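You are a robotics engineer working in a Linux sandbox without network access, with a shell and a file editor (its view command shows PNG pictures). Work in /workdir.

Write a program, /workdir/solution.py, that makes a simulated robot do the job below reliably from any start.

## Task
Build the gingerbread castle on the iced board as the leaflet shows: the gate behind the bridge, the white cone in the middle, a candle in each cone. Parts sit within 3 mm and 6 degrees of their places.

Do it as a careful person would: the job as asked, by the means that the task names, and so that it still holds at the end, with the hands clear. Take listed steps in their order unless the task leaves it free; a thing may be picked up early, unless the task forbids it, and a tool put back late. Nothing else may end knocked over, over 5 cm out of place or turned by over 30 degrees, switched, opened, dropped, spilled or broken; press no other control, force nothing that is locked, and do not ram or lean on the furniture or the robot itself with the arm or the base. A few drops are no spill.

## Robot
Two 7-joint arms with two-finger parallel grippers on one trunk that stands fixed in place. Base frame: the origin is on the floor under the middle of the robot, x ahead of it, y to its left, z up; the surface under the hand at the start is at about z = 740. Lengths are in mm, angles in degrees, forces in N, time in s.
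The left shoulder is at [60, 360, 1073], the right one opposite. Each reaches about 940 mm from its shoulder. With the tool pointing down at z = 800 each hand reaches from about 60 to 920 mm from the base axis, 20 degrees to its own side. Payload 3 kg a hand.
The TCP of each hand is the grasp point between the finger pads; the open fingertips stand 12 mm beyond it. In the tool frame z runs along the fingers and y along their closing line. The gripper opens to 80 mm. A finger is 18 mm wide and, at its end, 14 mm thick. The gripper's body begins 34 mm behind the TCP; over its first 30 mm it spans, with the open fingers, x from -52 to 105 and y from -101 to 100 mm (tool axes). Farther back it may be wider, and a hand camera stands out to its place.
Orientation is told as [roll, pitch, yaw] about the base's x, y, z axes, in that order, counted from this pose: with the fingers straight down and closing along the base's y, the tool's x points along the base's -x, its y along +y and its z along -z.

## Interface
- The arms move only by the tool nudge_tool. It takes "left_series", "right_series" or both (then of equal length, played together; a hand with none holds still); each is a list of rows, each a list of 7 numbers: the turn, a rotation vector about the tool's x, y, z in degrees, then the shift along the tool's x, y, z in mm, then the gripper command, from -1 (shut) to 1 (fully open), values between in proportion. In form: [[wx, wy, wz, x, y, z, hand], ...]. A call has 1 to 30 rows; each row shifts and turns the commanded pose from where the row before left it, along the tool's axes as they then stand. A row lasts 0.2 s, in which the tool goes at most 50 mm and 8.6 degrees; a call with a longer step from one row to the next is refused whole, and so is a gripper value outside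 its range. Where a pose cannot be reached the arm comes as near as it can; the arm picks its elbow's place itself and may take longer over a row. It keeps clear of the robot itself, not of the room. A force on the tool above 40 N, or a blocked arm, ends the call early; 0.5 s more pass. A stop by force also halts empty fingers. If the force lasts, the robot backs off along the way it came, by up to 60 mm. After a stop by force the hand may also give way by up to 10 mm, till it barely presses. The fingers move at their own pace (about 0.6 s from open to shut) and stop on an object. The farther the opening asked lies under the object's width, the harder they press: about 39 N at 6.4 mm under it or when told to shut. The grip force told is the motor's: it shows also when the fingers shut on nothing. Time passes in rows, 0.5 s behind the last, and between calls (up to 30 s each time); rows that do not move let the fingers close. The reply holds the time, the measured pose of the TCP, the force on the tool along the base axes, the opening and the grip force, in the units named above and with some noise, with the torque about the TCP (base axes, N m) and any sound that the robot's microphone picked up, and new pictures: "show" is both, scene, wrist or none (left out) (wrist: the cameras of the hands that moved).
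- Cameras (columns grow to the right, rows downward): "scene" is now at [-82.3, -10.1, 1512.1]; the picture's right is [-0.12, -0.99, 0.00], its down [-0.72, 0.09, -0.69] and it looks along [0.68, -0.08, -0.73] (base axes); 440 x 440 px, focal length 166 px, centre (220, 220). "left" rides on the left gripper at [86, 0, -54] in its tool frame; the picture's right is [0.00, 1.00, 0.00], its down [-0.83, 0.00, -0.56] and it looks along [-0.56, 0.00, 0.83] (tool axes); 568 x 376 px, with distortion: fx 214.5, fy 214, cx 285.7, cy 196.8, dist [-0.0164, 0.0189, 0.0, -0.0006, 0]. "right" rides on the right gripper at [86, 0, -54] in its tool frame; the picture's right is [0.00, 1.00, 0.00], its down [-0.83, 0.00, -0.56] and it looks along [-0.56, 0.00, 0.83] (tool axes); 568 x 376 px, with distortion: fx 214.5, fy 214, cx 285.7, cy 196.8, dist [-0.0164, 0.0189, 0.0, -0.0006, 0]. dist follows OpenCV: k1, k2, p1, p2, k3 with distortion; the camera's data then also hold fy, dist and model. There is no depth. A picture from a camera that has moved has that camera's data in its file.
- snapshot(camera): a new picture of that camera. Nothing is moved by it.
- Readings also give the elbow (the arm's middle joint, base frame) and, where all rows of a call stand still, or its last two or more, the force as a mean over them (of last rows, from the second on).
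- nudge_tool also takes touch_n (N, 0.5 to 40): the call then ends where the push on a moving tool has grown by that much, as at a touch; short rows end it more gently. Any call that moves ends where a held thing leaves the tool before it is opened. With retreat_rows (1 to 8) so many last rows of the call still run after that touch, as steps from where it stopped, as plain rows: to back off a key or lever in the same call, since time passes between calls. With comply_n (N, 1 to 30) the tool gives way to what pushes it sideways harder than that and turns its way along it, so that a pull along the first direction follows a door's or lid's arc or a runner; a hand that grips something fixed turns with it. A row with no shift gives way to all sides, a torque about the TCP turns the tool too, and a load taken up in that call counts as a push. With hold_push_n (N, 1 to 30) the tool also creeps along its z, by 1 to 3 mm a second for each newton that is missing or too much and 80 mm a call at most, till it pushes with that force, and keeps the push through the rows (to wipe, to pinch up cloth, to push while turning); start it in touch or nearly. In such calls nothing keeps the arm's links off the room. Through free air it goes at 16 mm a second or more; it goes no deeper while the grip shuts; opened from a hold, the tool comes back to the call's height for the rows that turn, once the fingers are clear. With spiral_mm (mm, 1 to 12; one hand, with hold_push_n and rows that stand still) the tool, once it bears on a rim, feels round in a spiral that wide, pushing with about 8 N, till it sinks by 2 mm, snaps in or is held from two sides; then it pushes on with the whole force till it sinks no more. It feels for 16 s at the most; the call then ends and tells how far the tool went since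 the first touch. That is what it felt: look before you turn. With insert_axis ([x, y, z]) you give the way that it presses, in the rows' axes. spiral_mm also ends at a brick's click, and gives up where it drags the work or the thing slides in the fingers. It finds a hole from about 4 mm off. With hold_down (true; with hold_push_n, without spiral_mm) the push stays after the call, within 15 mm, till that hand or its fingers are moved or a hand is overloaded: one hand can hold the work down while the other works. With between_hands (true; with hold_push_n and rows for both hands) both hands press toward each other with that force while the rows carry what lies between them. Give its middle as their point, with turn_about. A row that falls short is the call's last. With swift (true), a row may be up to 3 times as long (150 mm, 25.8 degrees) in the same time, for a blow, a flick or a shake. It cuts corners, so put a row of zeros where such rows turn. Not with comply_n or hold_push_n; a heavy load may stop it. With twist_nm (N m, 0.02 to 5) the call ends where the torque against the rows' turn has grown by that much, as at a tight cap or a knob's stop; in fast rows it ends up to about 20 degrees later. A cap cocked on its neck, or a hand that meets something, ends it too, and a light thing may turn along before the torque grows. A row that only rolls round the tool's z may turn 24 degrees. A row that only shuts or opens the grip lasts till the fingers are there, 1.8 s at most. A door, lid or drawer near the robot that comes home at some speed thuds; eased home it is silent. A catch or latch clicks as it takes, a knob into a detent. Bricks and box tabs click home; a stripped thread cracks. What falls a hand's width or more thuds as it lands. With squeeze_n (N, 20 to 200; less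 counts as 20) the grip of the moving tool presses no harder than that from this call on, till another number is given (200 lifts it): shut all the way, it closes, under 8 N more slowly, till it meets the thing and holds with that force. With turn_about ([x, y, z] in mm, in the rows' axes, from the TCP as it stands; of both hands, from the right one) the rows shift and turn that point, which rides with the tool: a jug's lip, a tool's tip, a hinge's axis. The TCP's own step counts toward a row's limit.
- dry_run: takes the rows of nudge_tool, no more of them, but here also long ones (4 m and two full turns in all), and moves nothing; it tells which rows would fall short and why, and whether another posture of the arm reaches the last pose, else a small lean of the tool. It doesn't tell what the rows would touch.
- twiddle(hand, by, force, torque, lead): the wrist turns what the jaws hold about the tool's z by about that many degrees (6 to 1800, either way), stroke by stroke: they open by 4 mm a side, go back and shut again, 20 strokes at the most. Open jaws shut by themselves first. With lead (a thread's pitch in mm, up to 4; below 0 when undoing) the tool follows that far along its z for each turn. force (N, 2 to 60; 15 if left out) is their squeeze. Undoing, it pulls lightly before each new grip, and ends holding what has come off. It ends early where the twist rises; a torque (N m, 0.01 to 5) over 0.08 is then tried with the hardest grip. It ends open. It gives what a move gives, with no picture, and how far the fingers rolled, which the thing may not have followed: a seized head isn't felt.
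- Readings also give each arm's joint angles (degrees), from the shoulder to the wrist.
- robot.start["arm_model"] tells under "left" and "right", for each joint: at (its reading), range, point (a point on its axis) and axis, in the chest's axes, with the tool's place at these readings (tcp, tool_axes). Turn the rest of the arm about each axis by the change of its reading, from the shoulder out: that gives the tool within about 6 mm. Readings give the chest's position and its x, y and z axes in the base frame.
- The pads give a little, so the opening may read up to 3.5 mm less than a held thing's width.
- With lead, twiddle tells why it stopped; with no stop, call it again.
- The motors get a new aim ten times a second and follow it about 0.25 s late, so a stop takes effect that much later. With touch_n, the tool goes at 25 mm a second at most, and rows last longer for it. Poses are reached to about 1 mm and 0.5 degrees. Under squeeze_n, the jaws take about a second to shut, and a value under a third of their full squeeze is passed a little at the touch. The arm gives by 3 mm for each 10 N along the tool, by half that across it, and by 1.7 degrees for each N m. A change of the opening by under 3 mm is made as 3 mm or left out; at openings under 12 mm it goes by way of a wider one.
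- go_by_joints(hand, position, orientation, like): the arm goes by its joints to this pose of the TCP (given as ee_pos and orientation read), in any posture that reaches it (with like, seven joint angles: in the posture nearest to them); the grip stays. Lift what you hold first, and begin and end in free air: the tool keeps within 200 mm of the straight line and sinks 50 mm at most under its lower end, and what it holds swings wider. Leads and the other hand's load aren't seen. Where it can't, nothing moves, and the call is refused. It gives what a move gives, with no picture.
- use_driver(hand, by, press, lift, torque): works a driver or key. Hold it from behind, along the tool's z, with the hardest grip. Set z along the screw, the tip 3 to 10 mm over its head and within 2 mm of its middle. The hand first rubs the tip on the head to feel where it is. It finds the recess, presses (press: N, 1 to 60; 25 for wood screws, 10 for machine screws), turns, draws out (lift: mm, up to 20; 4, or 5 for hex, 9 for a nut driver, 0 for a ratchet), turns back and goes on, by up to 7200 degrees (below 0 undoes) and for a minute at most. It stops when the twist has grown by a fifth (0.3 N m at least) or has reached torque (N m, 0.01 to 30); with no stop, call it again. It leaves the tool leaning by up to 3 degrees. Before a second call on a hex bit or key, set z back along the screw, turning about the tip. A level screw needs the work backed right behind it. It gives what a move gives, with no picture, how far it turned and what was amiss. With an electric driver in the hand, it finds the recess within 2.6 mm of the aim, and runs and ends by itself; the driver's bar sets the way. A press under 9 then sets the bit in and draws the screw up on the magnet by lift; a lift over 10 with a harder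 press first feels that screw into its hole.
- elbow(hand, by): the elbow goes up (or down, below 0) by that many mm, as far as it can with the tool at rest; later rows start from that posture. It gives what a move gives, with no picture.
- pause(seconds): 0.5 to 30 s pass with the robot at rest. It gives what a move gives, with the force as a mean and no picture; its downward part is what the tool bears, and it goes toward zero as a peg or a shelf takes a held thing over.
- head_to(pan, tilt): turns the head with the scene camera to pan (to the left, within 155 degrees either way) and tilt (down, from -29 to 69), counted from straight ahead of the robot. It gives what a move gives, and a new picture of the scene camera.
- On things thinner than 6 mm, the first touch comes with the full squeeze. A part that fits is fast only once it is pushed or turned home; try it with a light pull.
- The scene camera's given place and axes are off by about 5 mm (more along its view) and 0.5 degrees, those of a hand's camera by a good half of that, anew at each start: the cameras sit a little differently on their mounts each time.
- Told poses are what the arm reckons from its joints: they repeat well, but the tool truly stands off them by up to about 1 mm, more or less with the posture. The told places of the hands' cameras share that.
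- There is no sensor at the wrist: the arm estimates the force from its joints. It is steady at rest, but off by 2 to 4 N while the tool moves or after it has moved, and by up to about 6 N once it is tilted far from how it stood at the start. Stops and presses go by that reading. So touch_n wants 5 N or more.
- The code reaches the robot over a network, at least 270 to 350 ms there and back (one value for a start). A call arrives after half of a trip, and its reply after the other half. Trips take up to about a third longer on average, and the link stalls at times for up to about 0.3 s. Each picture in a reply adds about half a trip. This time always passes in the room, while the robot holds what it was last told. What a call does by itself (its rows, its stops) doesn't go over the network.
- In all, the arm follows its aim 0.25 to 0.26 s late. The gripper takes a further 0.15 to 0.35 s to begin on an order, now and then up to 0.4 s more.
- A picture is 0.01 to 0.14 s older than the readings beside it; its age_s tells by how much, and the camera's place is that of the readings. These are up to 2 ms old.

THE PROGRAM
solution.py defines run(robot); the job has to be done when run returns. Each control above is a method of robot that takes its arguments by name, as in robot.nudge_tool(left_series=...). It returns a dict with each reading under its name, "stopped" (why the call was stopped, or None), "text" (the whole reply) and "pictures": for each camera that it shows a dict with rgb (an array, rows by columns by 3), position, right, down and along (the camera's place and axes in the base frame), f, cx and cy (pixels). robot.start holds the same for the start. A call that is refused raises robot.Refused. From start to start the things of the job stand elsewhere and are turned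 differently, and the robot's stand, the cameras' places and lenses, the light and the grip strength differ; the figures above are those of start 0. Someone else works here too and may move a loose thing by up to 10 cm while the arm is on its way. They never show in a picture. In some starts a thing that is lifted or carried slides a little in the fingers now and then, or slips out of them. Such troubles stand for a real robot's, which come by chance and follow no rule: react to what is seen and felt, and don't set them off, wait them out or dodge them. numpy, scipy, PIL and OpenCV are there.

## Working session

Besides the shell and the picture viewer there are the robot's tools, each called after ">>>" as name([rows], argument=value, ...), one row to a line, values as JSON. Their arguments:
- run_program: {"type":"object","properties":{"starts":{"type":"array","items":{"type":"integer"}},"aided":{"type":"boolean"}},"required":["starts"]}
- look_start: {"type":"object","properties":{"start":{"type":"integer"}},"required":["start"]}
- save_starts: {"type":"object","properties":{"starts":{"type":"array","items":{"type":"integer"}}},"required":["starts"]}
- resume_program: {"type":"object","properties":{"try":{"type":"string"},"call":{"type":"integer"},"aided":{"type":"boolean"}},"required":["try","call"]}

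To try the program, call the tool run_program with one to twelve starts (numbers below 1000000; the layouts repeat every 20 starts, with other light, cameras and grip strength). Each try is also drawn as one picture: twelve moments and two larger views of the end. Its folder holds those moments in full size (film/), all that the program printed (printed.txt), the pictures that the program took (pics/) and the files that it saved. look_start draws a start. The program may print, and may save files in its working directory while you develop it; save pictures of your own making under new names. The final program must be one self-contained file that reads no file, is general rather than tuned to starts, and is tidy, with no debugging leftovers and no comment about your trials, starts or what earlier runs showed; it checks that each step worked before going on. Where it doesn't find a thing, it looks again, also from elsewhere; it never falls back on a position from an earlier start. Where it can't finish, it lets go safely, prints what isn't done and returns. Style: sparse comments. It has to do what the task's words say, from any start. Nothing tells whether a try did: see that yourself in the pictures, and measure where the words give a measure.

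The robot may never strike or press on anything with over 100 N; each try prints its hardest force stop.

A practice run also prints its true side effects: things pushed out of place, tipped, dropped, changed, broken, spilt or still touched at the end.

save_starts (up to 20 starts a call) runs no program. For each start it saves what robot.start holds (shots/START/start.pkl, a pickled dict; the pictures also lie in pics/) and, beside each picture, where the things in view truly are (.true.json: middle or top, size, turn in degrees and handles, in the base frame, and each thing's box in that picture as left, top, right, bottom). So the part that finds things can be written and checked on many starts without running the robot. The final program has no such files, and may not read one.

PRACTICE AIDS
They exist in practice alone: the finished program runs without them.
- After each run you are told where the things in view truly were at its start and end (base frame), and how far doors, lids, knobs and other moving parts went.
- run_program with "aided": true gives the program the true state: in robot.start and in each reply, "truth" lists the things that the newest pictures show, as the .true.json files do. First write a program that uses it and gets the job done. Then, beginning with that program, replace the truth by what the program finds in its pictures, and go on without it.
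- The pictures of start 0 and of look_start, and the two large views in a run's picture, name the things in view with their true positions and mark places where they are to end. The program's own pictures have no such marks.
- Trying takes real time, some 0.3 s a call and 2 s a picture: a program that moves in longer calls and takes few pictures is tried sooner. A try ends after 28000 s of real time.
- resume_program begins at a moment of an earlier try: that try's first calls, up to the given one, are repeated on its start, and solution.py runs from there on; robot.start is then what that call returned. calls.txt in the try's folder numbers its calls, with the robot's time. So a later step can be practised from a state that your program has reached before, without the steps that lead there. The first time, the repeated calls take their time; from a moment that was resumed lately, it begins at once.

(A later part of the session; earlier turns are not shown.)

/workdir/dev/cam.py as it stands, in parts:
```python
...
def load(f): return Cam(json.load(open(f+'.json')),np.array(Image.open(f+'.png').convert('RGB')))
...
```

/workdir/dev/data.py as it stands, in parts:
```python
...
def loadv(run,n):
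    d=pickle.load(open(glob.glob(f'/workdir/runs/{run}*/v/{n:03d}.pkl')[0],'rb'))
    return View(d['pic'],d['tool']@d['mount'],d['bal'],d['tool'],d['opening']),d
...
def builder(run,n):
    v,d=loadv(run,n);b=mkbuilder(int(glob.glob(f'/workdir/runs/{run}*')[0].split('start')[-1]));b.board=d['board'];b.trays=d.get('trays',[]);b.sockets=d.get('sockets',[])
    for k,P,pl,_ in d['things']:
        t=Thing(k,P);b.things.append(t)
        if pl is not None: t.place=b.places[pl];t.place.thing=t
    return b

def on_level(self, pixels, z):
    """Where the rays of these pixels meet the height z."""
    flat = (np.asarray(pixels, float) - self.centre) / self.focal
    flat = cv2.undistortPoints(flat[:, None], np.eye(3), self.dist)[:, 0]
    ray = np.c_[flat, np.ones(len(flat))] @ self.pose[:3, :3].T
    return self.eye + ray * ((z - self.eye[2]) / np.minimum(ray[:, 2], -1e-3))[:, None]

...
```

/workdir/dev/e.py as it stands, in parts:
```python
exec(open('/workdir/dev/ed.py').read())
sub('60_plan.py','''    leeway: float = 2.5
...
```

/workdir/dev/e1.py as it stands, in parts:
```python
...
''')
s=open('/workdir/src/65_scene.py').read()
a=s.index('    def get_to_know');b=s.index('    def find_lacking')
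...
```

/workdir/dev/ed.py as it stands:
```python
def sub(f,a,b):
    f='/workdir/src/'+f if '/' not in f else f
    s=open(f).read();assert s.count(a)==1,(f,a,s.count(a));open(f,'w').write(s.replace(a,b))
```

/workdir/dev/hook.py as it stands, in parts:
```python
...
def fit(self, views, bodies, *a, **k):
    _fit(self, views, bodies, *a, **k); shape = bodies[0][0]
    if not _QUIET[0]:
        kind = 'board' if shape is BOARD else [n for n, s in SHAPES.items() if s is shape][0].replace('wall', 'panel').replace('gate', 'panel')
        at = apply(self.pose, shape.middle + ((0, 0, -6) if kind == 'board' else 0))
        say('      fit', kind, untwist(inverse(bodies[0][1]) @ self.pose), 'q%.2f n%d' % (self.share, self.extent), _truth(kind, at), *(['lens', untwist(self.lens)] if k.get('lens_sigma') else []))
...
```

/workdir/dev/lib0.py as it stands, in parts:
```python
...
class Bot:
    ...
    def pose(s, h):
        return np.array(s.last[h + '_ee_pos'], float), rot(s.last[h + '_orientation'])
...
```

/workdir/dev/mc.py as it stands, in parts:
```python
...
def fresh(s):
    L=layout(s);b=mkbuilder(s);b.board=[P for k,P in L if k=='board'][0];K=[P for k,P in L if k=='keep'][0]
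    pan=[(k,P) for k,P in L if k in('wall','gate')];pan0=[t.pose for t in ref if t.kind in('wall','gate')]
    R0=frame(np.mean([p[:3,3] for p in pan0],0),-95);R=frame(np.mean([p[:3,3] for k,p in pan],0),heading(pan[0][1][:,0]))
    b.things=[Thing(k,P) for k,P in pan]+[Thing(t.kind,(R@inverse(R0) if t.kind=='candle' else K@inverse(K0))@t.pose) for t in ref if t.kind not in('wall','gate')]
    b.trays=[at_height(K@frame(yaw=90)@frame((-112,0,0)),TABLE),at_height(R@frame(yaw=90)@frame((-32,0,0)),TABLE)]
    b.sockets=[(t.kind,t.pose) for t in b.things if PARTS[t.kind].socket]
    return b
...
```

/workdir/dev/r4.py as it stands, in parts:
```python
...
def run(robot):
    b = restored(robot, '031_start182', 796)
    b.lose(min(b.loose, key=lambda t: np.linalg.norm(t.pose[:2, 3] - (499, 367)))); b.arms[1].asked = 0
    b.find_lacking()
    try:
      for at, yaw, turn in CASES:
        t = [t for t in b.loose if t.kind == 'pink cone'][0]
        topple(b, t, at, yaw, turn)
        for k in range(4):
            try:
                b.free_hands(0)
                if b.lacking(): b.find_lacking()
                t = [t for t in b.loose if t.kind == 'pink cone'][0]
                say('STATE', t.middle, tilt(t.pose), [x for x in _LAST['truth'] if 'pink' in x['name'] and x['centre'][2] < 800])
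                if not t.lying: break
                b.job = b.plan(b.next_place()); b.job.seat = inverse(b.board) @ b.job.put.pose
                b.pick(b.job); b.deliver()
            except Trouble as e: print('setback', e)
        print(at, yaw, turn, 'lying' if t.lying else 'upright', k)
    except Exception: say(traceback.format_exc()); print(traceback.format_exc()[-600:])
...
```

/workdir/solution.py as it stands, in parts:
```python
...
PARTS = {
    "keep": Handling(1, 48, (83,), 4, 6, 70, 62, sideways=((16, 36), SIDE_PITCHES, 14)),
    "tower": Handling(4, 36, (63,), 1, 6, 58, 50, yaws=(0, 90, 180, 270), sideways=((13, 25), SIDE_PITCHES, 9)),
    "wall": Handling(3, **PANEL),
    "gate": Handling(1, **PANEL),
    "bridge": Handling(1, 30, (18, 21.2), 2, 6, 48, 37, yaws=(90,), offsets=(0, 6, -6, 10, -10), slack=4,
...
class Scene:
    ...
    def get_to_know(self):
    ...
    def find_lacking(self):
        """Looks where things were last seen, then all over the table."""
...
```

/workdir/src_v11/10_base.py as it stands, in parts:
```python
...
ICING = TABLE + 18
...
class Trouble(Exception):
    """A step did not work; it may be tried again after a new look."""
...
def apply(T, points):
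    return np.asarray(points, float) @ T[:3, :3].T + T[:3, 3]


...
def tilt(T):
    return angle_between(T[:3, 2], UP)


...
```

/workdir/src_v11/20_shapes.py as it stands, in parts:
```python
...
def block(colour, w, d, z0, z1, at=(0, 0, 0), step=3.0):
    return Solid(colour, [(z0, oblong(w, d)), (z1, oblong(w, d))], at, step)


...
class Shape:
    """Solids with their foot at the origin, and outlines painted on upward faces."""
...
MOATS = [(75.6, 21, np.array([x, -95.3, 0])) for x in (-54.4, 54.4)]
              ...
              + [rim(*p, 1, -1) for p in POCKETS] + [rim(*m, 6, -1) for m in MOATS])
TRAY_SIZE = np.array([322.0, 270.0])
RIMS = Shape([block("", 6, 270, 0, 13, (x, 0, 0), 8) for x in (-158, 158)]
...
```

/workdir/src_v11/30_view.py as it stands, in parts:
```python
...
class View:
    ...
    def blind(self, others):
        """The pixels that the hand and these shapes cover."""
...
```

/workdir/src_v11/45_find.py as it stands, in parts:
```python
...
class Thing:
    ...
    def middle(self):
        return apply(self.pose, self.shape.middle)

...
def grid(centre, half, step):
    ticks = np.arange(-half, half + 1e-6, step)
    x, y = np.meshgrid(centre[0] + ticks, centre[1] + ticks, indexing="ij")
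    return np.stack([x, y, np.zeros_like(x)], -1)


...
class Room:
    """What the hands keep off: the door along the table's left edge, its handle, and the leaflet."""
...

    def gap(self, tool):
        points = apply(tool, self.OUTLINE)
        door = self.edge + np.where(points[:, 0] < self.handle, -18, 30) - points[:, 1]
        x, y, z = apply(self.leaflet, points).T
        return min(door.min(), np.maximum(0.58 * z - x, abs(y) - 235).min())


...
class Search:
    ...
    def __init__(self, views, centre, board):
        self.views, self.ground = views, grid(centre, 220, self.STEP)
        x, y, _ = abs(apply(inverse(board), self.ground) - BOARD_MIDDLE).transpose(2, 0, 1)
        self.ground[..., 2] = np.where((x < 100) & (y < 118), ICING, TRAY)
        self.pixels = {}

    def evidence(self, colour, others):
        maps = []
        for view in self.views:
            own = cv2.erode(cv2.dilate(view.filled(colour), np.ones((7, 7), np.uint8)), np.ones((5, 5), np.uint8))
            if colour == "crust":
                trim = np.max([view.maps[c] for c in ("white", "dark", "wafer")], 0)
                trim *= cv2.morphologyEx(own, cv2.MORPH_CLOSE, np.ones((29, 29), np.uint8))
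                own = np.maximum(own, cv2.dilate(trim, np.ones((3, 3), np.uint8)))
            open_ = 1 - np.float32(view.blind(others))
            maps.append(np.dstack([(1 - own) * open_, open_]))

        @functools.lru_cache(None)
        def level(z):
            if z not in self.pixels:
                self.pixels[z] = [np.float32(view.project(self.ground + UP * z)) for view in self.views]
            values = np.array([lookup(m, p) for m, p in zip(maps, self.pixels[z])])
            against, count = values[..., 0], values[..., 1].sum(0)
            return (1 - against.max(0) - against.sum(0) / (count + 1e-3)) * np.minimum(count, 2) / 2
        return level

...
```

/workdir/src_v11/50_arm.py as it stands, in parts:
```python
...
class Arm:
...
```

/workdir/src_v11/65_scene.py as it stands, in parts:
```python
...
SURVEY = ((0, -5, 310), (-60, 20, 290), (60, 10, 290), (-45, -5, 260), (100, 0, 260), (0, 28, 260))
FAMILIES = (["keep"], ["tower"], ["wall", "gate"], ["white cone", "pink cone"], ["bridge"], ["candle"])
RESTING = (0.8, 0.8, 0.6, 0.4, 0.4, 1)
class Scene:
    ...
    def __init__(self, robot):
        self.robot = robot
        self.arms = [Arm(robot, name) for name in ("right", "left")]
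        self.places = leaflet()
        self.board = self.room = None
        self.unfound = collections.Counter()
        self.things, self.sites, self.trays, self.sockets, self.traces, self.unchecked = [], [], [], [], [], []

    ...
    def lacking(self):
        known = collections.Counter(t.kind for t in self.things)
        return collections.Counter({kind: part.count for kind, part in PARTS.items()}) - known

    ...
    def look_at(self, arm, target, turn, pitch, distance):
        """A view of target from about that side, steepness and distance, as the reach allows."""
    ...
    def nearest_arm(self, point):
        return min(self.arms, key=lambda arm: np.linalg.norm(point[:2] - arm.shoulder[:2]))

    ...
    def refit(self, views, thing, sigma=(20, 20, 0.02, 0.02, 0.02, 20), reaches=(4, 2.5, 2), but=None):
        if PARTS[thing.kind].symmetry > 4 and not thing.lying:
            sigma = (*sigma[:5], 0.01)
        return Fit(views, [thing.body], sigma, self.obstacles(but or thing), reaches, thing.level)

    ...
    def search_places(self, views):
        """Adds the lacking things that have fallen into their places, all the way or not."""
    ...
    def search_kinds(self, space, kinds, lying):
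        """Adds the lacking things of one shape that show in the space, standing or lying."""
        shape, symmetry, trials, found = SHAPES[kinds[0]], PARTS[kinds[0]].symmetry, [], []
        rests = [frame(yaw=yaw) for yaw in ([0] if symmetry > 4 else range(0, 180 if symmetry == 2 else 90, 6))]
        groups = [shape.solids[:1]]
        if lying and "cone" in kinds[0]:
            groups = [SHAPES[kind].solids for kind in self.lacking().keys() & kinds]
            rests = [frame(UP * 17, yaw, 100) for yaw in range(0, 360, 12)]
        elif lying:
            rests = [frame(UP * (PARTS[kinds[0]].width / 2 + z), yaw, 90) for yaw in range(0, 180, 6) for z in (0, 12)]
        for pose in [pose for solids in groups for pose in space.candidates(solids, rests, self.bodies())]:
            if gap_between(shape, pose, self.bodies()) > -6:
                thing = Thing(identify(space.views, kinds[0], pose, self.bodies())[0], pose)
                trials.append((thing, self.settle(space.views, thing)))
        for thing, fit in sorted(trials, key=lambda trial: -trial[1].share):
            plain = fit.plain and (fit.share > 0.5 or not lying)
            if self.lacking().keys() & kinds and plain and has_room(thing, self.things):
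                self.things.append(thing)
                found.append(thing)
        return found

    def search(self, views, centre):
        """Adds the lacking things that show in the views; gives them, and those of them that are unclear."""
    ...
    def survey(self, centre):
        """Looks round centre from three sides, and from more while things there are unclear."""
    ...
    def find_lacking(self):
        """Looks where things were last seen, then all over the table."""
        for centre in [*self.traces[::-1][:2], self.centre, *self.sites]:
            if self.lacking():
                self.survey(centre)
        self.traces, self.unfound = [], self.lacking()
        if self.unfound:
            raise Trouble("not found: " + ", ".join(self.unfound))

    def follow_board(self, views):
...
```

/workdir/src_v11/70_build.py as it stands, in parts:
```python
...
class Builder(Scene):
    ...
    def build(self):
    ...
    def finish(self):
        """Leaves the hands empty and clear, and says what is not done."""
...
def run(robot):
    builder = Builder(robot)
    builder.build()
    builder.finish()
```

View /workdir/dev/a1.png

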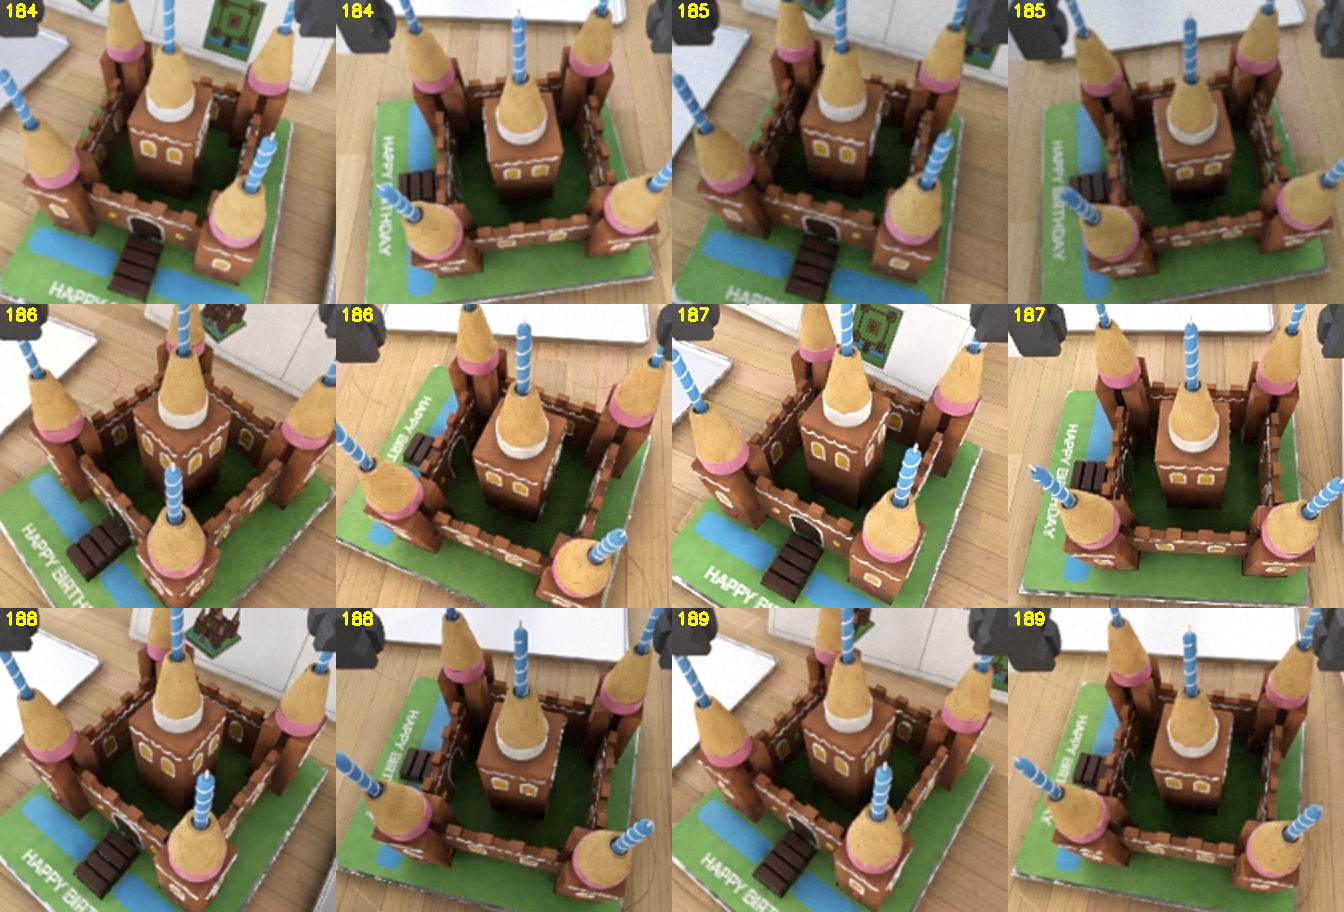

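View /workdir/dev/a2.png

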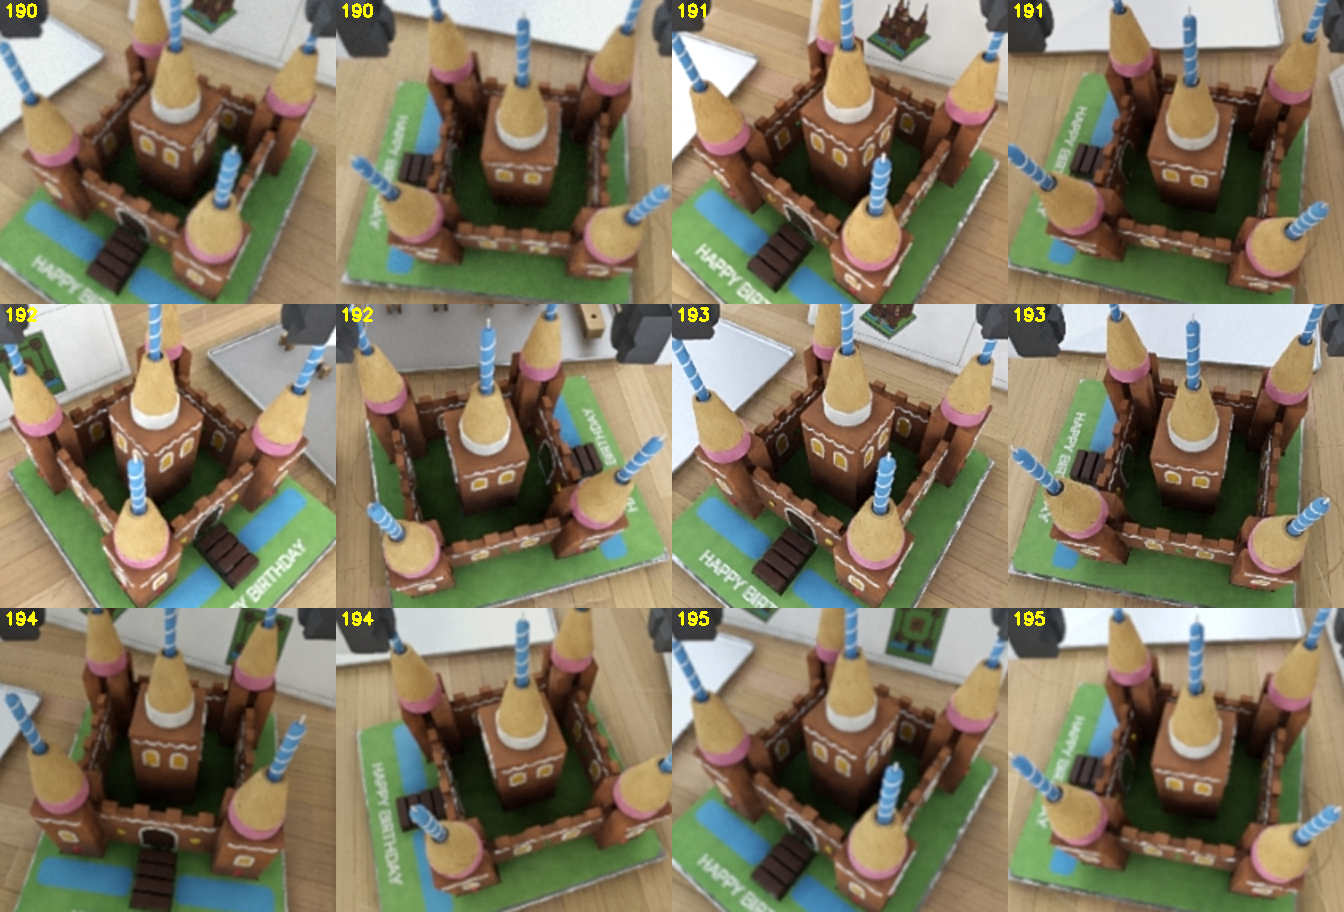

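```bash
cd /workdir && ls runs/034_start184 runs/034_start184/film | head -50; grep -B8 -A10 "TROUBLE" runs/034_start184/log.txt | grep -v "near err" | cut -c1-200; grep "search" runs/034_start184/log.txt | cut -c1-600 | sed -n 2p
```

```text
runs/034_start184:
calls.txt
film
film.png
log.txt
pics
printed.txt
s
solution.py
v

runs/034_start184/film:
00_0s.png
01_45s.png
02_80s.png
03_121s.png
04_176s.png
05_248s.png
06_349s.png
07_480s.png
08_664s.png
09_785s.png
10_918s.png
11_1063s.png
  look 65 right [ 647.2 -124.3  986.4] [ 0.   9.9 89.5] open 79.8 t=511 elb [ 239. -289. 1337.]
  look 66 right [620.8 -67.8 985.9] [ -0.3   9.8 -40.1] open 79.8 t=518 elb [ 236. -282. 1337.]
      fit board [-0.4  0.  -0.6  0.  -0.   0. ] q0.68 n2687 
PLAN 9 bridge left direct cost 17.5 grasp 20 [-20.   -3.1] [-20.    6.9] short 3.6 0.8s
  look 67 left [652.9 247.1 823. ] [  0.3 -20.1  -3.2] open 47.0 t=531 elb [ 276.  294. 1309.]
      fit bridge [-0.1  0.2 -0.1  0.  -0.  -0.1] q0.75 n89 
      fit bridge [-0.1  0.9 -0.5 -0.   0.  -0.1] q0.78 n89 
  GONE [('white cone', array([575.4, 251.9, 744. ]))]
TROUBLE a white cone is not where it was call 251
  look 68 left [473.  274.  953.1] [ -0.3  -5.2 -11.8] open 80.0 t=536 elb [  73.  368. 1399.]
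  look 69 left [573.3 259.2 958.7] [ -0.1  20.3 -72.1] open 80.0 t=541 elb [ 189.  316. 1370.]
  look 70 left [546.6 219.7 955.4] [-0.1 10.3 48.1] open 80.0 t=546 elb [ 163.  330. 1382.]
  search 0.4s [('white cone', 520, 294, 744, 0, 0)] unsure []
PLAN 9 bridge left direct cost 17.1 grasp 20 [-20.   -3.1] [-20.    6.9] short 3.6 0.8s
  look 71 left [652.7 248.  822.6] [  0.3 -20.2  -3.1] open 48.5 t=554 elb [ 278.  300. 1309.]
      fit bridge [ 0.   0.1 -0.4 -0.   0.  -0. ] q0.75 n89 
      fit bridge [ 0.1  0.4 -0.6 -0.   0.  -0. ] q0.77 n89 
    feel False err [-0.5  0.6 -0.2] [ 0.2  0.3 -0.2] F [0.8, -1.3, 0.2]
  look 72 left [652.  248.2 761.4] [ -0.3 -19.7  -2.9] open 48.5 t=559 elb [ 312.  296. 1270.]
  search 6.5s [('keep', 731, 243, 744, 87, 0), ('tower', 647, 157, 744, 87, 0), ('tower', 736, 332, 743, -92, 0), ('tower', 726, 153, 743, -93, 0), ('tower', 656, 337, 743, -3, 0), ('pink cone', 507, 345, 744, 0, 0), ('pink cone', 580, 342, 743, 0, 0), ('pink cone', 502, 255, 744, 0, 0), ('white cone', 575, 251, 744, 0, 0), ('pink cone', 570, 161, 744, 0, 0), ('bridge', 652, 247, 743, 86, 0)] unsure []
```

```bash
cd /workdir && python3 - <<'EOF'
exec(open('dev/ed.py').read())
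sub('src/65_scene.py','''        """Looks where things were last seen, then all over the table."""
        for centre in [*self.traces[::-1][:2], self.centre, *self.sites]:
            if self.lacking():
                self.survey(centre)
        self.traces, self.unfound = [], self.lacking()
        if self.unfound:
            raise Trouble("not found: " + ", ".join(self.unfound))
''','''        """Looks where things were last seen, then all over the table; after a miss, from nearer or farther."""
        ahead = SWEEPS[self.misses % len(SWEEPS)]
        self.misses += 1
        for centre in [*self.traces[::-1][:2], *(site + (ahead, 0, 0) for site in (self.centre, *self.sites))]:
            if self.lacking():
                self.survey(centre)
        self.traces, self.unfound = [], self.lacking()
        if self.unfound:
            raise Trouble("not found: " + ", ".join(self.unfound))
        self.misses = 0
''')
sub('src/65_scene.py','''FAMILIES = (''','''SWEEPS = (0, -60, 60, -130)
FAMILIES = (''')
sub('src/65_scene.py','''        self.unfound = collections.Counter()
''','''        self.unfound, self.misses = collections.Counter(), 0
''')
sub('src/70_build.py','''    builder.build()
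    builder.finish()
''','''    try:
        builder.build()
    finally:
        builder.finish()
''')
EOF
cat > dev/sw.py <<'EOF'
exec(open('/workdir/dev/mc.py').read().split("def trial")[0])
Arm.look=lambda self:None; Arm.straighten=lambda self:None
seen=[]
Builder.travel=lambda self,arm,pose,short=False: seen.append((arm.name[0],pose[:3,3].round(),round(self.room.gap(pose))))
for s in range(20):
    b=fresh(s);bad=[];seen.clear()
    for ahead in SWEEPS:
        for dy in (0,-315,315):
            c=b.centre+(ahead,dy,0);arm=b.nearest_arm(c)
            for k,side in enumerate(SURVEY):
                try: b.look_at(arm,np.r_[c[:2],ICING],*side)
                except Trouble: bad.append((ahead,dy,k))
    print(s,b.centre.round(),bad,'min x',min(p[1][0] for p in seen),'min gap',min(p[2] for p in seen))
EOF
python3 dev/sw.py
```

```text
0 [608. -86. 758.] [] min x 378.0 min gap 63
1 [ 601. -133.  758.] [] min x 375.0 min gap 30
2 [648. -26. 758.] [] min x 413.0 min gap 64
3 [612. -91. 758.] [] min x 382.0 min gap 30
4 [627. -92. 758.] [] min x 393.0 min gap 71
5 [ 616. -130.  758.] [] min x 389.0 min gap 30
6 [548. -28. 758.] [] min x 341.0 min gap 30
7 [595. -95. 758.] [] min x 377.0 min gap 71
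8 [595. -15. 758.] [] min x 385.0 min gap 61
9 [603.  -8. 758.] [] min x 393.0 min gap 55
10 [626. -12. 758.] [] min x 392.0 min gap 65
11 [602. -86. 758.] [] min x 385.0 min gap 69
12 [589.  13. 758.] [] min x 380.0 min gap 92
13 [624. -33. 758.] [] min x 391.0 min gap 73
14 [ 713. -189.  758.] [] min x 482.0 min gap 63
15 [639. -81. 758.] [] min x 404.0 min gap 67
16 [500.  10. 758.] [] min x 300.0 min gap 87
17 [709. -93. 758.] [] min x 475.0 min gap 30
18 [629. -83. 758.] [] min x 395.0 min gap 60
19 [613.  76. 758.] [] min x 382.0 min gap 39
```

```bash
cd /workdir && cat > dev/r5.py <<'EOF'
def run(robot):
    b = Builder(robot); b.get_to_know(); trays = [t[:3, 3].round() for t in b.trays]
    for k in ('pink cone', 'tower', 'candle'): PARTS[k].count += 1
    for _ in SWEEPS:
        try: b.find_lacking()
        except Trouble as e: print(e, len(b.things), b.misses)
    print(trays, [t[:3, 3].round() for t in b.trays]); b.finish()
EOF
cat src/[0-9]*.py dev/hook.py dev/r5.py > solution.py
```

```text
(no output)
```

>>> run_program(starts=[16,5], aided=true)

```text
start 16: the program ran to its end; ended at 381 s after 125 calls; force stops 0; side effects: none; picture: runs/035_start16/film.png
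truly, at the start (base frame, mm): iced cake board middle [500.0, 10.0, 749.0], turned -85.0 degrees; big gingerbread tower middle [647.0, 354.0, 800.0], turned -90.0 degrees; grooved gingerbread tower middle [648.0, 444.0, 790.0], turned -90.0 degrees; grooved gingerbread tower middle [647.0, 264.0, 790.0], turned -90.0 degrees; grooved gingerbread tower middle [568.0, 445.0, 790.0], turned 0.0 degrees; grooved gingerbread tower middle [567.0, 265.0, 790.0], turned 90.0 degrees; gingerbread gate panel middle [578.0, -274.0, 777.0], turned -87.0 degrees; gingerbread window panel middle [636.0, -271.0, 777.0], turned -87.0 degrees; gingerbread window panel middle [520.0, -278.0, 777.0], turned -87.0 degrees; gingerbread window panel middle [462.0, -281.0, 777.0], turned -87.0 degrees; pink wafer cone middle [491.0, 445.0, 769.0], turned -90.0 degrees; pink wafer cone middle [490.0, 265.0, 769.0], turned -90.0 degrees; pink wafer cone middle [418.0, 446.0, 769.0], turned -90.0 degrees; pink wafer cone middle [417.0, 356.0, 769.0], turned -90.0 degrees; white wafer cone middle [490.0, 355.0, 769.0], turned -90.0 degrees; chocolate bridge middle [567.0, 355.0, 752.0], turned -90.0 degrees
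truly, at the end (base frame, mm): iced cake board middle [500.0, 10.0, 749.0], turned -85.0 degrees; big gingerbread tower middle [647.0, 354.0, 800.0], turned -90.0 degrees; grooved gingerbread tower middle [648.0, 444.0, 790.0], turned -90.0 degrees; grooved gingerbread tower middle [647.0, 264.0, 790.0], turned -90.0 degrees; grooved gingerbread tower middle [568.0, 445.0, 790.0], turned 0.0 degrees; grooved gingerbread tower middle [567.0, 265.0, 790.0], turned 90.0 degrees; gingerbread gate panel middle [578.0, -274.0, 777.0], turned -87.0 degrees; gingerbread window panel middle [636.0, -271.0, 777.0], turned -87.0 degrees; gingerbread window panel middle [520.0, -278.0, 777.0], turned -87.0 degrees; gingerbread window panel middle [462.0, -281.0, 777.0], turned -87.0 degrees; pink wafer cone middle [491.0, 445.0, 769.0], turned -90.0 degrees; birthday candle middle [392.0, -205.0, 772.0], turned -87.0 degrees; pink wafer cone middle [490.0, 265.0, 769.0], turned -90.0 degrees; birthday candle middle [394.0, -245.0, 772.0], turned -87.0 degrees; pink wafer cone middle [418.0, 446.0, 769.0], turned -90.0 degrees; birthday candle middle [397.0, -285.0, 772.0], turned -87.0 degrees
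not found: tower, pink cone 21 1
not found: tower, pink cone 21 2
not found: tower, pink cone 21 3
not found: tower, pink cone 21 4
[array([ 518., -279.,  740.]), array([537., 355., 740.])] [array([ 517., -279.,  740.]), array([536., 358., 740.])]
Not done, not in place: 1 x keep, 4 x tower, 1 x gate, 3 x wall, 1 x bridge, 4 x pink cone, 1 x white cone, 5 x candle

start 5: the program ran to its end; ended at 354 s after 121 calls; force stops 0; side effects: none; picture: runs/035_start5/film.png
truly, at the start (base frame, mm): iced cake board middle [616.0, -130.0, 749.0], turned -84.0 degrees; big gingerbread tower middle [725.0, 188.0, 800.0], turned -83.0 degrees; grooved gingerbread tower middle [714.0, 278.0, 790.0], turned -83.0 degrees; grooved gingerbread tower middle [735.0, 99.0, 790.0], turned -83.0 degrees; grooved gingerbread tower middle [635.0, 268.0, 790.0], turned 7.0 degrees; grooved gingerbread tower middle [656.0, 90.0, 790.0], turned 97.0 degrees; gingerbread gate panel middle [691.0, -430.0, 777.0], turned -88.0 degrees; gingerbread window panel middle [749.0, -429.0, 777.0], turned -88.0 degrees; gingerbread window panel middle [633.0, -432.0, 777.0], turned -88.0 degrees; gingerbread window panel middle [575.0, -434.0, 777.0], turned -88.0 degrees; pink wafer cone middle [558.0, 259.0, 769.0], turned -83.0 degrees; pink wafer cone middle [579.0, 81.0, 769.0], turned -83.0 degrees; pink wafer cone middle [486.0, 251.0, 769.0], turned -83.0 degrees; pink wafer cone middle [496.0, 161.0, 769.0], turned -83.0 degrees; white wafer cone middle [569.0, 170.0, 769.0], turned -83.0 degrees; chocolate bridge middle [645.0, 179.0, 752.0], turned -83.0 degrees
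truly, at the end (base frame, mm): iced cake board middle [616.0, -130.0, 749.0], turned -84.0 degrees; big gingerbread tower middle [725.0, 188.0, 800.0], turned -83.0 degrees; grooved gingerbread tower middle [714.0, 278.0, 790.0], turned -83.0 degrees; grooved gingerbread tower middle [735.0, 99.0, 790.0], turned -83.0 degrees; grooved gingerbread tower middle [635.0, 268.0, 790.0], turned 7.0 degrees; grooved gingerbread tower middle [656.0, 90.0, 790.0], turned 97.0 degrees; gingerbread gate panel middle [691.0, -430.0, 777.0], turned -88.0 degrees; gingerbread window panel middle [749.0, -429.0, 777.0], turned -88.0 degrees; gingerbread window panel middle [633.0, -432.0, 777.0], turned -88.0 degrees; gingerbread window panel middle [575.0, -434.0, 777.0], turned -88.0 degrees; pink wafer cone middle [558.0, 259.0, 769.0], turned -83.0 degrees; birthday candle middle [506.0, -356.0, 772.0], turned -88.0 degrees; pink wafer cone middle [579.0, 81.0, 769.0], turned -83.0 degrees; birthday candle middle [508.0, -396.0, 772.0], turned -88.0 degrees; pink wafer cone middle [486.0, 251.0, 769.0], turned -83.0 degrees; birthday candle middle [509.0, -436.0, 772.0], turned -88.0 degrees
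not found: tower, pink cone 21 1
not found: tower, pink cone 21 2
not found: tower, pink cone 21 3
not found: tower, pink cone 21 4
[array([ 631., -433.,  740.]), array([613., 176., 740.])] [array([ 630., -433.,  740.]), array([612., 173., 740.])]
Not done, not in place: 1 x keep, 4 x tower, 1 x gate, 3 x wall, 1 x bridge, 4 x pink cone, 1 x white cone, 5 x candle
```

```bash
cd /workdir && grep -n "search\|GONE\|ADOPT" runs/035_start16/log.txt runs/035_start5/log.txt | grep -v "\[\] unsure \[\]" | cut -c1-420; grep -n -B4 "search" runs/035_start5/log.txt | grep -v fit | sed -n 9,24p | cut -c1-150
```

```text
runs/035_start16/log.txt:8:  search 5.9s [('gate', 577, -275, 743, 93, 0), ('wall', 635, -271, 743, 93, 0), ('wall', 461, -281, 743, 93, 0), ('wall', 519, -278, 743, 93, 0), ('candle', 395, -285, 743, 0, 0), ('candle', 400, -364, 743, 0, 0), ('candle', 398, -325, 743, 0, 0), ('candle', 393, -245, 743, 0, 0), ('candle', 391, -205, 743, 0, 0)] unsure []
runs/035_start16/log.txt:16:  search 6.0s [('keep', 648, 354, 744, -1, 0), ('tower', 648, 444, 744, -90, 0), ('tower', 567, 265, 744, 89, 0), ('tower', 568, 445, 744, -1, 0), ('tower', 647, 264, 744, 0, 0), ('pink cone', 418, 446, 744, 0, 0), ('pink cone', 491, 445, 744, 0, 0), ('pink cone', 417, 356, 744, 0, 0), ('pink cone', 490, 265, 744, 0, 0), ('white cone', 491, 356, 744, 0, 0), ('bridge', 568, 354, 744, 89, 0)
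runs/035_start16/log.txt:18:  search 6.9s [('keep', 648, 354, 744, 0, 0), ('tower', 567, 265, 744, 89, 0), ('tower', 568, 445, 744, 0, 0), ('tower', 648, 444, 744, -90, 0), ('tower', 647, 264, 744, -90, 0), ('pink cone', 491, 445, 744, 0, 0), ('pink cone', 490, 265, 744, 0, 0), ('pink cone', 417, 355, 744, 0, 0), ('white cone', 491, 355, 744, 0, 0), ('pink cone', 418, 445, 744, 0, 0), ('bridge', 568, 355, 744, 89, 0)
runs/035_start16/log.txt:22:  search 6.3s [('candle', 411, 92, 757, -148, 89)] unsure []
runs/035_start5/log.txt:8:  search 6.5s [('gate', 690, -430, 744, 91, 0), ('wall', 574, -433, 743, 91, 0), ('wall', 748, -429, 744, 91, 0), ('wall', 632, -432, 744, 91, 0), ('candle', 508, -435, 744, 0, 0), ('candle', 507, -395, 743, 0, 0), ('candle', 509, -475, 744, 0, 0), ('candle', 506, -355, 744, 0, 0), ('candle', 510, -515, 744, 0, 0)] unsure []
runs/035_start5/log.txt:16:  search 5.4s [('keep', 724, 188, 743, 6, 0), ('tower', 655, 89, 743, 96, 0), ('tower', 634, 268, 743, 6, 0), ('tower', 713, 277, 744, -83, 0), ('tower', 735, 98, 743, -83, 0), ('white cone', 569, 169, 744, 0, 0), ('pink cone', 558, 259, 744, 0, 0), ('pink cone', 485, 251, 744, 0, 0), ('pink cone', 496, 161, 744, 0, 0), ('pink cone', 579, 80, 744, 0, 0), ('bridge', 645, 179, 743, 96, 0)] un
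runs/035_start5/log.txt:20:  search 6.6s [('candle', 560, -226, 757, 133, 89)] unsure []
16:  search 5.4s [('keep', 724, 188, 743, 6, 0), ('tower', 655, 89, 743, 96, 0), ('tower', 634, 268, 743, 6, 0), ('tower', 713, 277, 744, -83, 0), ('t
17-  look 13 right [ 519.1 -169.9  953. ] [ 0.2 -4.9 22.5] open 80.1 t=94 elb [ 133. -329. 1390.]
18-  look 14 right [ 615.2 -138.2  960.3] [ 0.  20.1 82.4] open 80.1 t=98 elb [ 244. -296. 1335.]
19-  look 15 right [ 582.1 -103.8  955.2] [  0.1   9.9 -37.5] open 80.1 t=104 elb [ 214. -300. 1354.]
20:  search 6.6s [('candle', 560, -226, 757, 133, 89)] unsure []
21-  look 16 right [ 512.5 -429.1  953.2] [-0.  -5.  -8.6] open 80.1 t=118 elb [ 105. -363. 1396.]
22-  look 17 right [ 611.3 -450.8  959.6] [ 0.  20.2 51.4] open 80.1 t=123 elb [ 222. -380. 1356.]
23-  look 18 right [ 600.5 -404.1  955.6] [  0.2  10.2 -68.4] open 80.1 t=129 elb [ 195. -375. 1370.]
24:  search 3.0s [] unsure []
25-  look 19 left [515.8 216.6 953.6] [  0.1  -5.1 -17.5] open 80.1 t=140 elb [ 121.  346. 1394.]
26-  look 20 left [614.  193.2 959.1] [ -0.1  20.3 -77.2] open 80.1 t=144 elb [ 219.  274. 1345.]
27-  look 21 left [584.3 157.  955.2] [-0.3 10.  42.3] open 80.1 t=152 elb [ 199.  301. 1363.]
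28:  search 2.7s [] unsure []
29-TROUBLE not found: tower, pink cone call 55
30-  look 22 right [ 460.  -172.6  954.1] [ 0.3 -4.8 25.1] open 80.1 t=162 elb [  84. -340. 1398.]
31-  look 23 right [ 555.3 -137.7  960.3] [-0.1 19.8 84.6] open 80.1 t=167 elb [ 197. -296. 1363.]
```

```bash
cd /workdir && python3 - <<'EOF'
exec(open('dev/ed.py').read())
sub('src/20_shapes.py','''TRAY_SIZE = ''','''WATER = Shape([block("", w + 5, d + 5, -2, 0, at) for w, d, at in MOATS])
TRAY_SIZE = ''')
sub('src/45_find.py','''        self.views, self.ground = views, grid(centre, 220, self.STEP)
''','''        self.views, self.board, self.ground = views, board, grid(centre, 220, self.STEP)
''')
sub('src/45_find.py','''            open_ = 1 - np.float32(view.blind(others))
''','''            open_ = 1 - np.float32(view.blind(others + [(WATER, self.board)] * (colour == "blue")))
''')
EOF
cat > dev/ph.py <<'EOF'
# phantom test: every kind is said to lack one more; usage ph.py RUN...
exec(open('/workdir/dev/data.py').read())
for p in PARTS.values(): p.count+=1
for run in sorted(x.split('/')[-1] for p in sys.argv[1:] for x in glob.glob(f'/workdir/runs/{p}*')):
    L=open(f'/workdir/runs/{run}/log.txt').read().split('\n');triples=[]
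    for i in range(len(L)-3):
        if all(l.startswith('  look') and 'open 80' in l or l.startswith('  look') and 'open 79' in l for l in L[i:i+3]) and not L[i+3].startswith('  look'):
            triples.append([int(l.split()[1]) for l in L[i:i+3]])
    out=[]
    for ns in triples:
        if ns[0]<13: continue
        vs,ds=zip(*[loadv(run,n) for n in ns]);b=builder(run,ns[0]);b.sites=[0,0]
        b.things=[t for t in b.things if not t.lying]
        c=vs[0].on_level([vs[0].centre],780)[0];b.search_places(list(vs));n0=len(b.things);f,u=b.search(list(vs),c)
        if n0>20: out.append('ADOPT%d'%ns[0])
        out+=['%d:%s%s t%.0f q%.2f'%(ns[0],t.kind,t.middle.round(),tilt(t.pose),b.refit(list(vs),t,RESTING,(3,2)).share) for t in f]
    print(run,len(triples),out,flush=True)
EOF
(timeout 570 python3 dev/ph.py 035_start5 034_start185 > /tmp/a.txt 2>&1 & timeout 570 python3 dev/ph.py 035_start16 034_start186 > /tmp/b.txt 2>&1; wait); cat /tmp/a.txt /tmp/b.txt
```

```text
034_start185 10 ['18:candle[ 834. -210.  764.] t91 q0.56', '41:candle[ 834. -209.  765.] t90 q0.56', '64:candle[ 834. -209.  764.] t89 q0.55', '72:candle[ 834. -210.  766.] t89 q0.54', '100:candle[ 835. -202.  764.] t93 q0.51', '128:candle[ 835. -202.  764.] t92 q0.53']
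035_start5 16 ['31:candle[ 833. -202.  766.] t87 q0.54']
034_start186 10 ['18:candle[ 740. -162.  766.] t90 q0.55', '41:candle[ 740. -162.  765.] t91 q0.55', '64:candle[ 742. -156.  764.] t91 q0.55', '72:candle[ 740. -162.  766.] t92 q0.58', '100:candle[ 740. -162.  765.] t90 q0.54', '128:candle[ 743. -156.  763.] t92 q0.53']
035_start16 16 ['32:candle[744.  13. 765.] t90 q0.56']
```

```bash
cd /workdir && python3 - <<'EOF'
exec(open('dev/ed.py').read())
sub('src/45_find.py','''    def gap(self, tool):
        points = apply(tool, self.OUTLINE)
        door = self.edge + np.where(points[:, 0] < self.handle, -18, 30) - points[:, 1]
        x, y, z = apply(self.leaflet, points).T
        return min(door.min(), np.maximum(0.58 * z - x, abs(y) - 235).min())
''','''    def from_leaflet(self, points):
        x, y, z = apply(self.leaflet, points).T
        return np.maximum(0.58 * z - x, abs(y) - 235).min()

    def gap(self, tool):
        points = apply(tool, self.OUTLINE)
        door = self.edge + np.where(points[:, 0] < self.handle, -18, 30) - points[:, 1]
        return min(door.min(), self.from_leaflet(points))
''')
s=open('dev/ph.py').read().replace("t%.0f q%.2f'%(ns[0],t.kind,t.middle.round(),tilt(t.pose),","t%.0f leaf%.0f q%.2f'%(ns[0],t.kind,t.middle.round(),tilt(t.pose),b.room.from_leaflet(t.middle),")
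s=s.replace("b.sites=[0,0]","b.sites=[0,0];F=sorted(glob.glob(f'/workdir/runs/{run}/s/*.pkl'));F and vars(b.room).update(pickle.load(open(F[0],'rb'))['room'])")
open('dev/ph.py','w').write(s)
EOF
(timeout 570 python3 dev/ph.py 034_start184 034_start185 034_start187 034_start188 034_start189 > /tmp/a.txt 2>&1 & timeout 570 python3 dev/ph.py 034_start186 034_start19 > /tmp/b.txt 2>&1; wait); cat /tmp/a.txt /tmp/b.txt | cut -c1-420
```

```text
034_start184 11 ['18:candle[830. -74. 765.] t91 leaf2 q0.56', '41:candle[830. -74. 764.] t90 leaf2 q0.56', '64:candle[830. -84. 764.] t91 leaf2 q0.58', '68:white cone[521. 295. 769.] t0 leaf327 q0.51', '76:candle[829. -75. 765.] t91 leaf4 q0.57', '104:candle[830. -83. 764.] t91 leaf2 q0.58', '132:candle[829. -84. 765.] t90 leaf3 q0.57']
034_start185 10 ['18:candle[ 834. -210.  764.] t91 leaf0 q0.56', '41:candle[ 834. -209.  765.] t90 leaf1 q0.56', '64:candle[ 834. -209.  764.] t89 leaf0 q0.55', '72:candle[ 834. -210.  766.] t89 leaf2 q0.54', '100:candle[ 835. -202.  764.] t93 leaf-1 q0.51', '128:candle[ 835. -202.  764.] t92 leaf-0 q0.53']
034_start187 11 ['19:candle[783. -38. 766.] t85 leaf5 q0.56', '42:candle[782. -38. 766.] t95 leaf6 q0.60', '65:candle[783. -37. 766.] t94 leaf5 q0.60', '73:candle[783. -38. 765.] t84 leaf4 q0.55', '92:pink cone[427. 247. 769.] t0 leaf406 q0.49', '105:candle[783. -38. 765.] t83 leaf4 q0.50', '133:candle[784. -37. 764.] t84 leaf2 q0.55']
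034_start188 11 ['19:candle[ 790. -161.  765.] t91 leaf-5 q0.54', '42:candle[ 788. -161.  766.] t95 leaf-2 q0.54', '65:candle[ 789. -161.  765.] t90 leaf-4 q0.53', '73:candle[ 790. -161.  764.] t91 leaf-6 q0.54']
034_start189 10 ['18:candle[824. -96. 766.] t91 leaf4 q0.55', '41:candle[824. -96. 766.] t91 leaf4 q0.54', '64:candle[824. -96. 766.] t91 leaf4 q0.56', '72:candle[824. -96. 766.] t90 leaf4 q0.53', '100:candle[824. -89. 764.] t91 leaf2 q0.53', '128:candle[825. -89. 763.] t91 leaf1 q0.53']
034_start186 10 ['18:candle[ 740. -162.  766.] t90 leaf8 q0.55', '41:candle[ 740. -162.  765.] t91 leaf7 q0.55', '64:candle[ 742. -156.  764.] t91 leaf6 q0.55', '72:candle[ 740. -162.  766.] t92 leaf8 q0.58', '100:candle[ 740. -162.  765.] t90 leaf7 q0.54', '128:candle[ 743. -156.  763.] t92 leaf4 q0.53']
034_start190 10 ['18:candle[ 864. -140.  765.] t90 leaf6 q0.56', '41:candle[ 865. -141.  764.] t90 leaf5 q0.55', '64:candle[ 864. -140.  765.] t90 leaf6 q0.55', '72:candle[ 863. -140.  765.] t90 leaf6 q0.54', '100:candle[ 863. -133.  765.] t90 leaf7 q0.55', '128:candle[ 864. -140.  765.] t91 leaf5 q0.56']
034_start191 11 ['18:candle[ 807. -271.  766.] t91 leaf3 q0.54', '41:candle[ 807. -271.  765.] t91 leaf2 q0.55', '64:candle[ 806. -271.  767.] t91 leaf4 q0.55', '72:candle[ 806. -271.  766.] t90 leaf4 q0.54', '97:white cone[464. 140. 769.] t0 leaf317 q0.53', '105:candle[ 806. -270.  766.] t90 leaf3 q0.54', '133:candle[ 806. -271.  766.] t92 leaf3 q0.55']
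034_start192 11 ['18:candle[770.  70. 765.] t87 leaf-1 q0.52', '41:candle[770.  69. 764.] t91 leaf-1 q0.56', '64:candle[771.  70. 764.] t91 leaf-2 q0.56', '68:bridge[617. 377. 752.] t0 leaf145 q0.92', '76:candle[770.  62. 765.] t91 leaf-0 q0.53', '104:candle[770.  70. 764.] t93 leaf-1 q0.57', '132:candle[771.  69. 763.] t85 leaf-3 q0.54']
034_start193 10 ['19:candle[ 858. -176.  765.] t91 leaf8 q0.54', '42:candle[ 859. -176.  764.] t92 leaf6 q0.54', '65:candle[ 858. -176.  765.] t94 leaf8 q0.56', '73:candle[ 857. -176.  766.] t91 leaf9 q0.55', '101:candle[ 859. -176.  764.] t90 leaf6 q0.55', '129:candle[ 857. -176.  766.] t94 leaf9 q0.55']
```

```bash
cd /workdir && python3 - <<'EOF'
exec(open('dev/ed.py').read())
sub('src/65_scene.py','''            plain = fit.plain and (fit.share > 0.5 or not lying)
''','''            plain = fit.plain and (not lying or fit.share > 0.5 and self.room.from_leaflet(thing.middle) > 20)
''')
EOF
grep -n "search" runs/022*/log.txt runs/021*/log.txt | cut -c1-200; ls runs | grep "^02[12]"
(timeout 570 python3 dev/ph.py 035_start5 034_start194 034_start195 031_start183 > /tmp/a.txt 2>&1 & timeout 570 python3 dev/ph.py 035_start16 031_start176 031_start177 031_start178 > /tmp/b.txt 2>&1; wait); cat /tmp/a.txt /tmp/b.txt | cut -c1-420
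```

```text
runs/022_start143/log.txt:15:  search 1.1s [('candle', 450, -360, 743, 0, 0)] unsure []
runs/022_start143/log.txt:30:  search 1.0s [('candle', 433, -478, 743, 0, 0)] unsure []
runs/022_start143/log.txt:45:  search 0.9s [('candle', 451, -320, 744, 0, 0)] unsure []
runs/022_start143/log.txt:144:  search 1.3s [('candle', 424, -355, 758, -4, 105)] unsure []
runs/021_start142/log.txt:4:  search 2.0s [('tower', 750, 176, 772, -81, 98)] unsure []
021_start142
022_start143
031_start183 10 []
034_start194 11 ['101:pink cone[585. 170. 769.] t0 leaf392 q0.55']
034_start195 10 ['72:bridge[890. 153. 752.] t0 leaf-56 q0.39', '128:bridge[890. 153. 752.] t0 leaf-56 q0.43']
035_start5 16 []
031_start176 10 []
031_start177 11 []
031_start178 10 []
035_start16 16 []
```

```bash
cd /workdir && python3 - <<'EOF'
exec(open('dev/ed.py').read())
sub('src/65_scene.py','''            plain = fit.plain and (not lying or fit.share > 0.5 and self.room.from_leaflet(thing.middle) > 20)
''','''            plain = fit.plain and (fit.share > 0.5 or not lying) and self.room.from_leaflet(thing.middle) > 20
''')
exec(open('/workdir/dev/data.py').read())
out={}
for run in sorted(glob.glob('runs/03[14]*')+glob.glob('runs/023*')+glob.glob('runs/018*')):
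    F=sorted(glob.glob(run+'/s/*.pkl'));d=pickle.load(open(F[0],'rb'));r=Room.__new__(Room);vars(r).update(d['room'])
    out.setdefault(int(run.split('start')[1])%20,[]).append(round(min(r.from_leaflet(Thing(k,P).middle) for k,P,_ in d['things'])))
print(dict(sorted(out.items())))
# lying things still found
for run,ns in (('022_start143',None),('021_start142',None),('031_start182',(102,103,104)),('033_start182',(6,7,8))):
    if ns is None:
        L=open(f'runs/{run}/log.txt').read().split('\n');i=[i for i,l in enumerate(L) if l.startswith('  search')][-1]
        ns=[int(x.split()[1]) for x in L[:i] if x.startswith('  look')][-3:]
    vs,ds=zip(*[loadv(run,n) for n in ns]); b=builder(run,ns[0]); b.sites=[0,0]
    f,u=b.search(list(vs),vs[0].on_level([vs[0].centre],758)[0]);print(run,[(t.kind,t.middle.round(),round(tilt(t.pose))) for t in f])
EOF
```

```text
{0: [95, 106, 106], 1: [103, 108, 111], 2: [135, 134, 133], 3: [120, 114, 118], 4: [123, 124, 125], 5: [93, 104, 93], 6: [128, 133, 140], 7: [166, 166, 170], 8: [121, 127, 120], 9: [117, 105], 10: [127, 127, 132], 11: [120, 121], 12: [109, 108], 13: [133, 135], 14: [144, 143, 144], 15: [96, 106], 16: [127], 17: [90, 87], 18: [134], 19: [111]}
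022_start143 [('candle', array([ 397., -354.,  751.]), 105)]
021_start142 [('tower', array([796., 184., 765.]), 99)]
031_start182 [('pink cone', array([562., 390., 759.]), 92)]
033_start182 [('pink cone', array([688., 330., 757.]), 105)]
```

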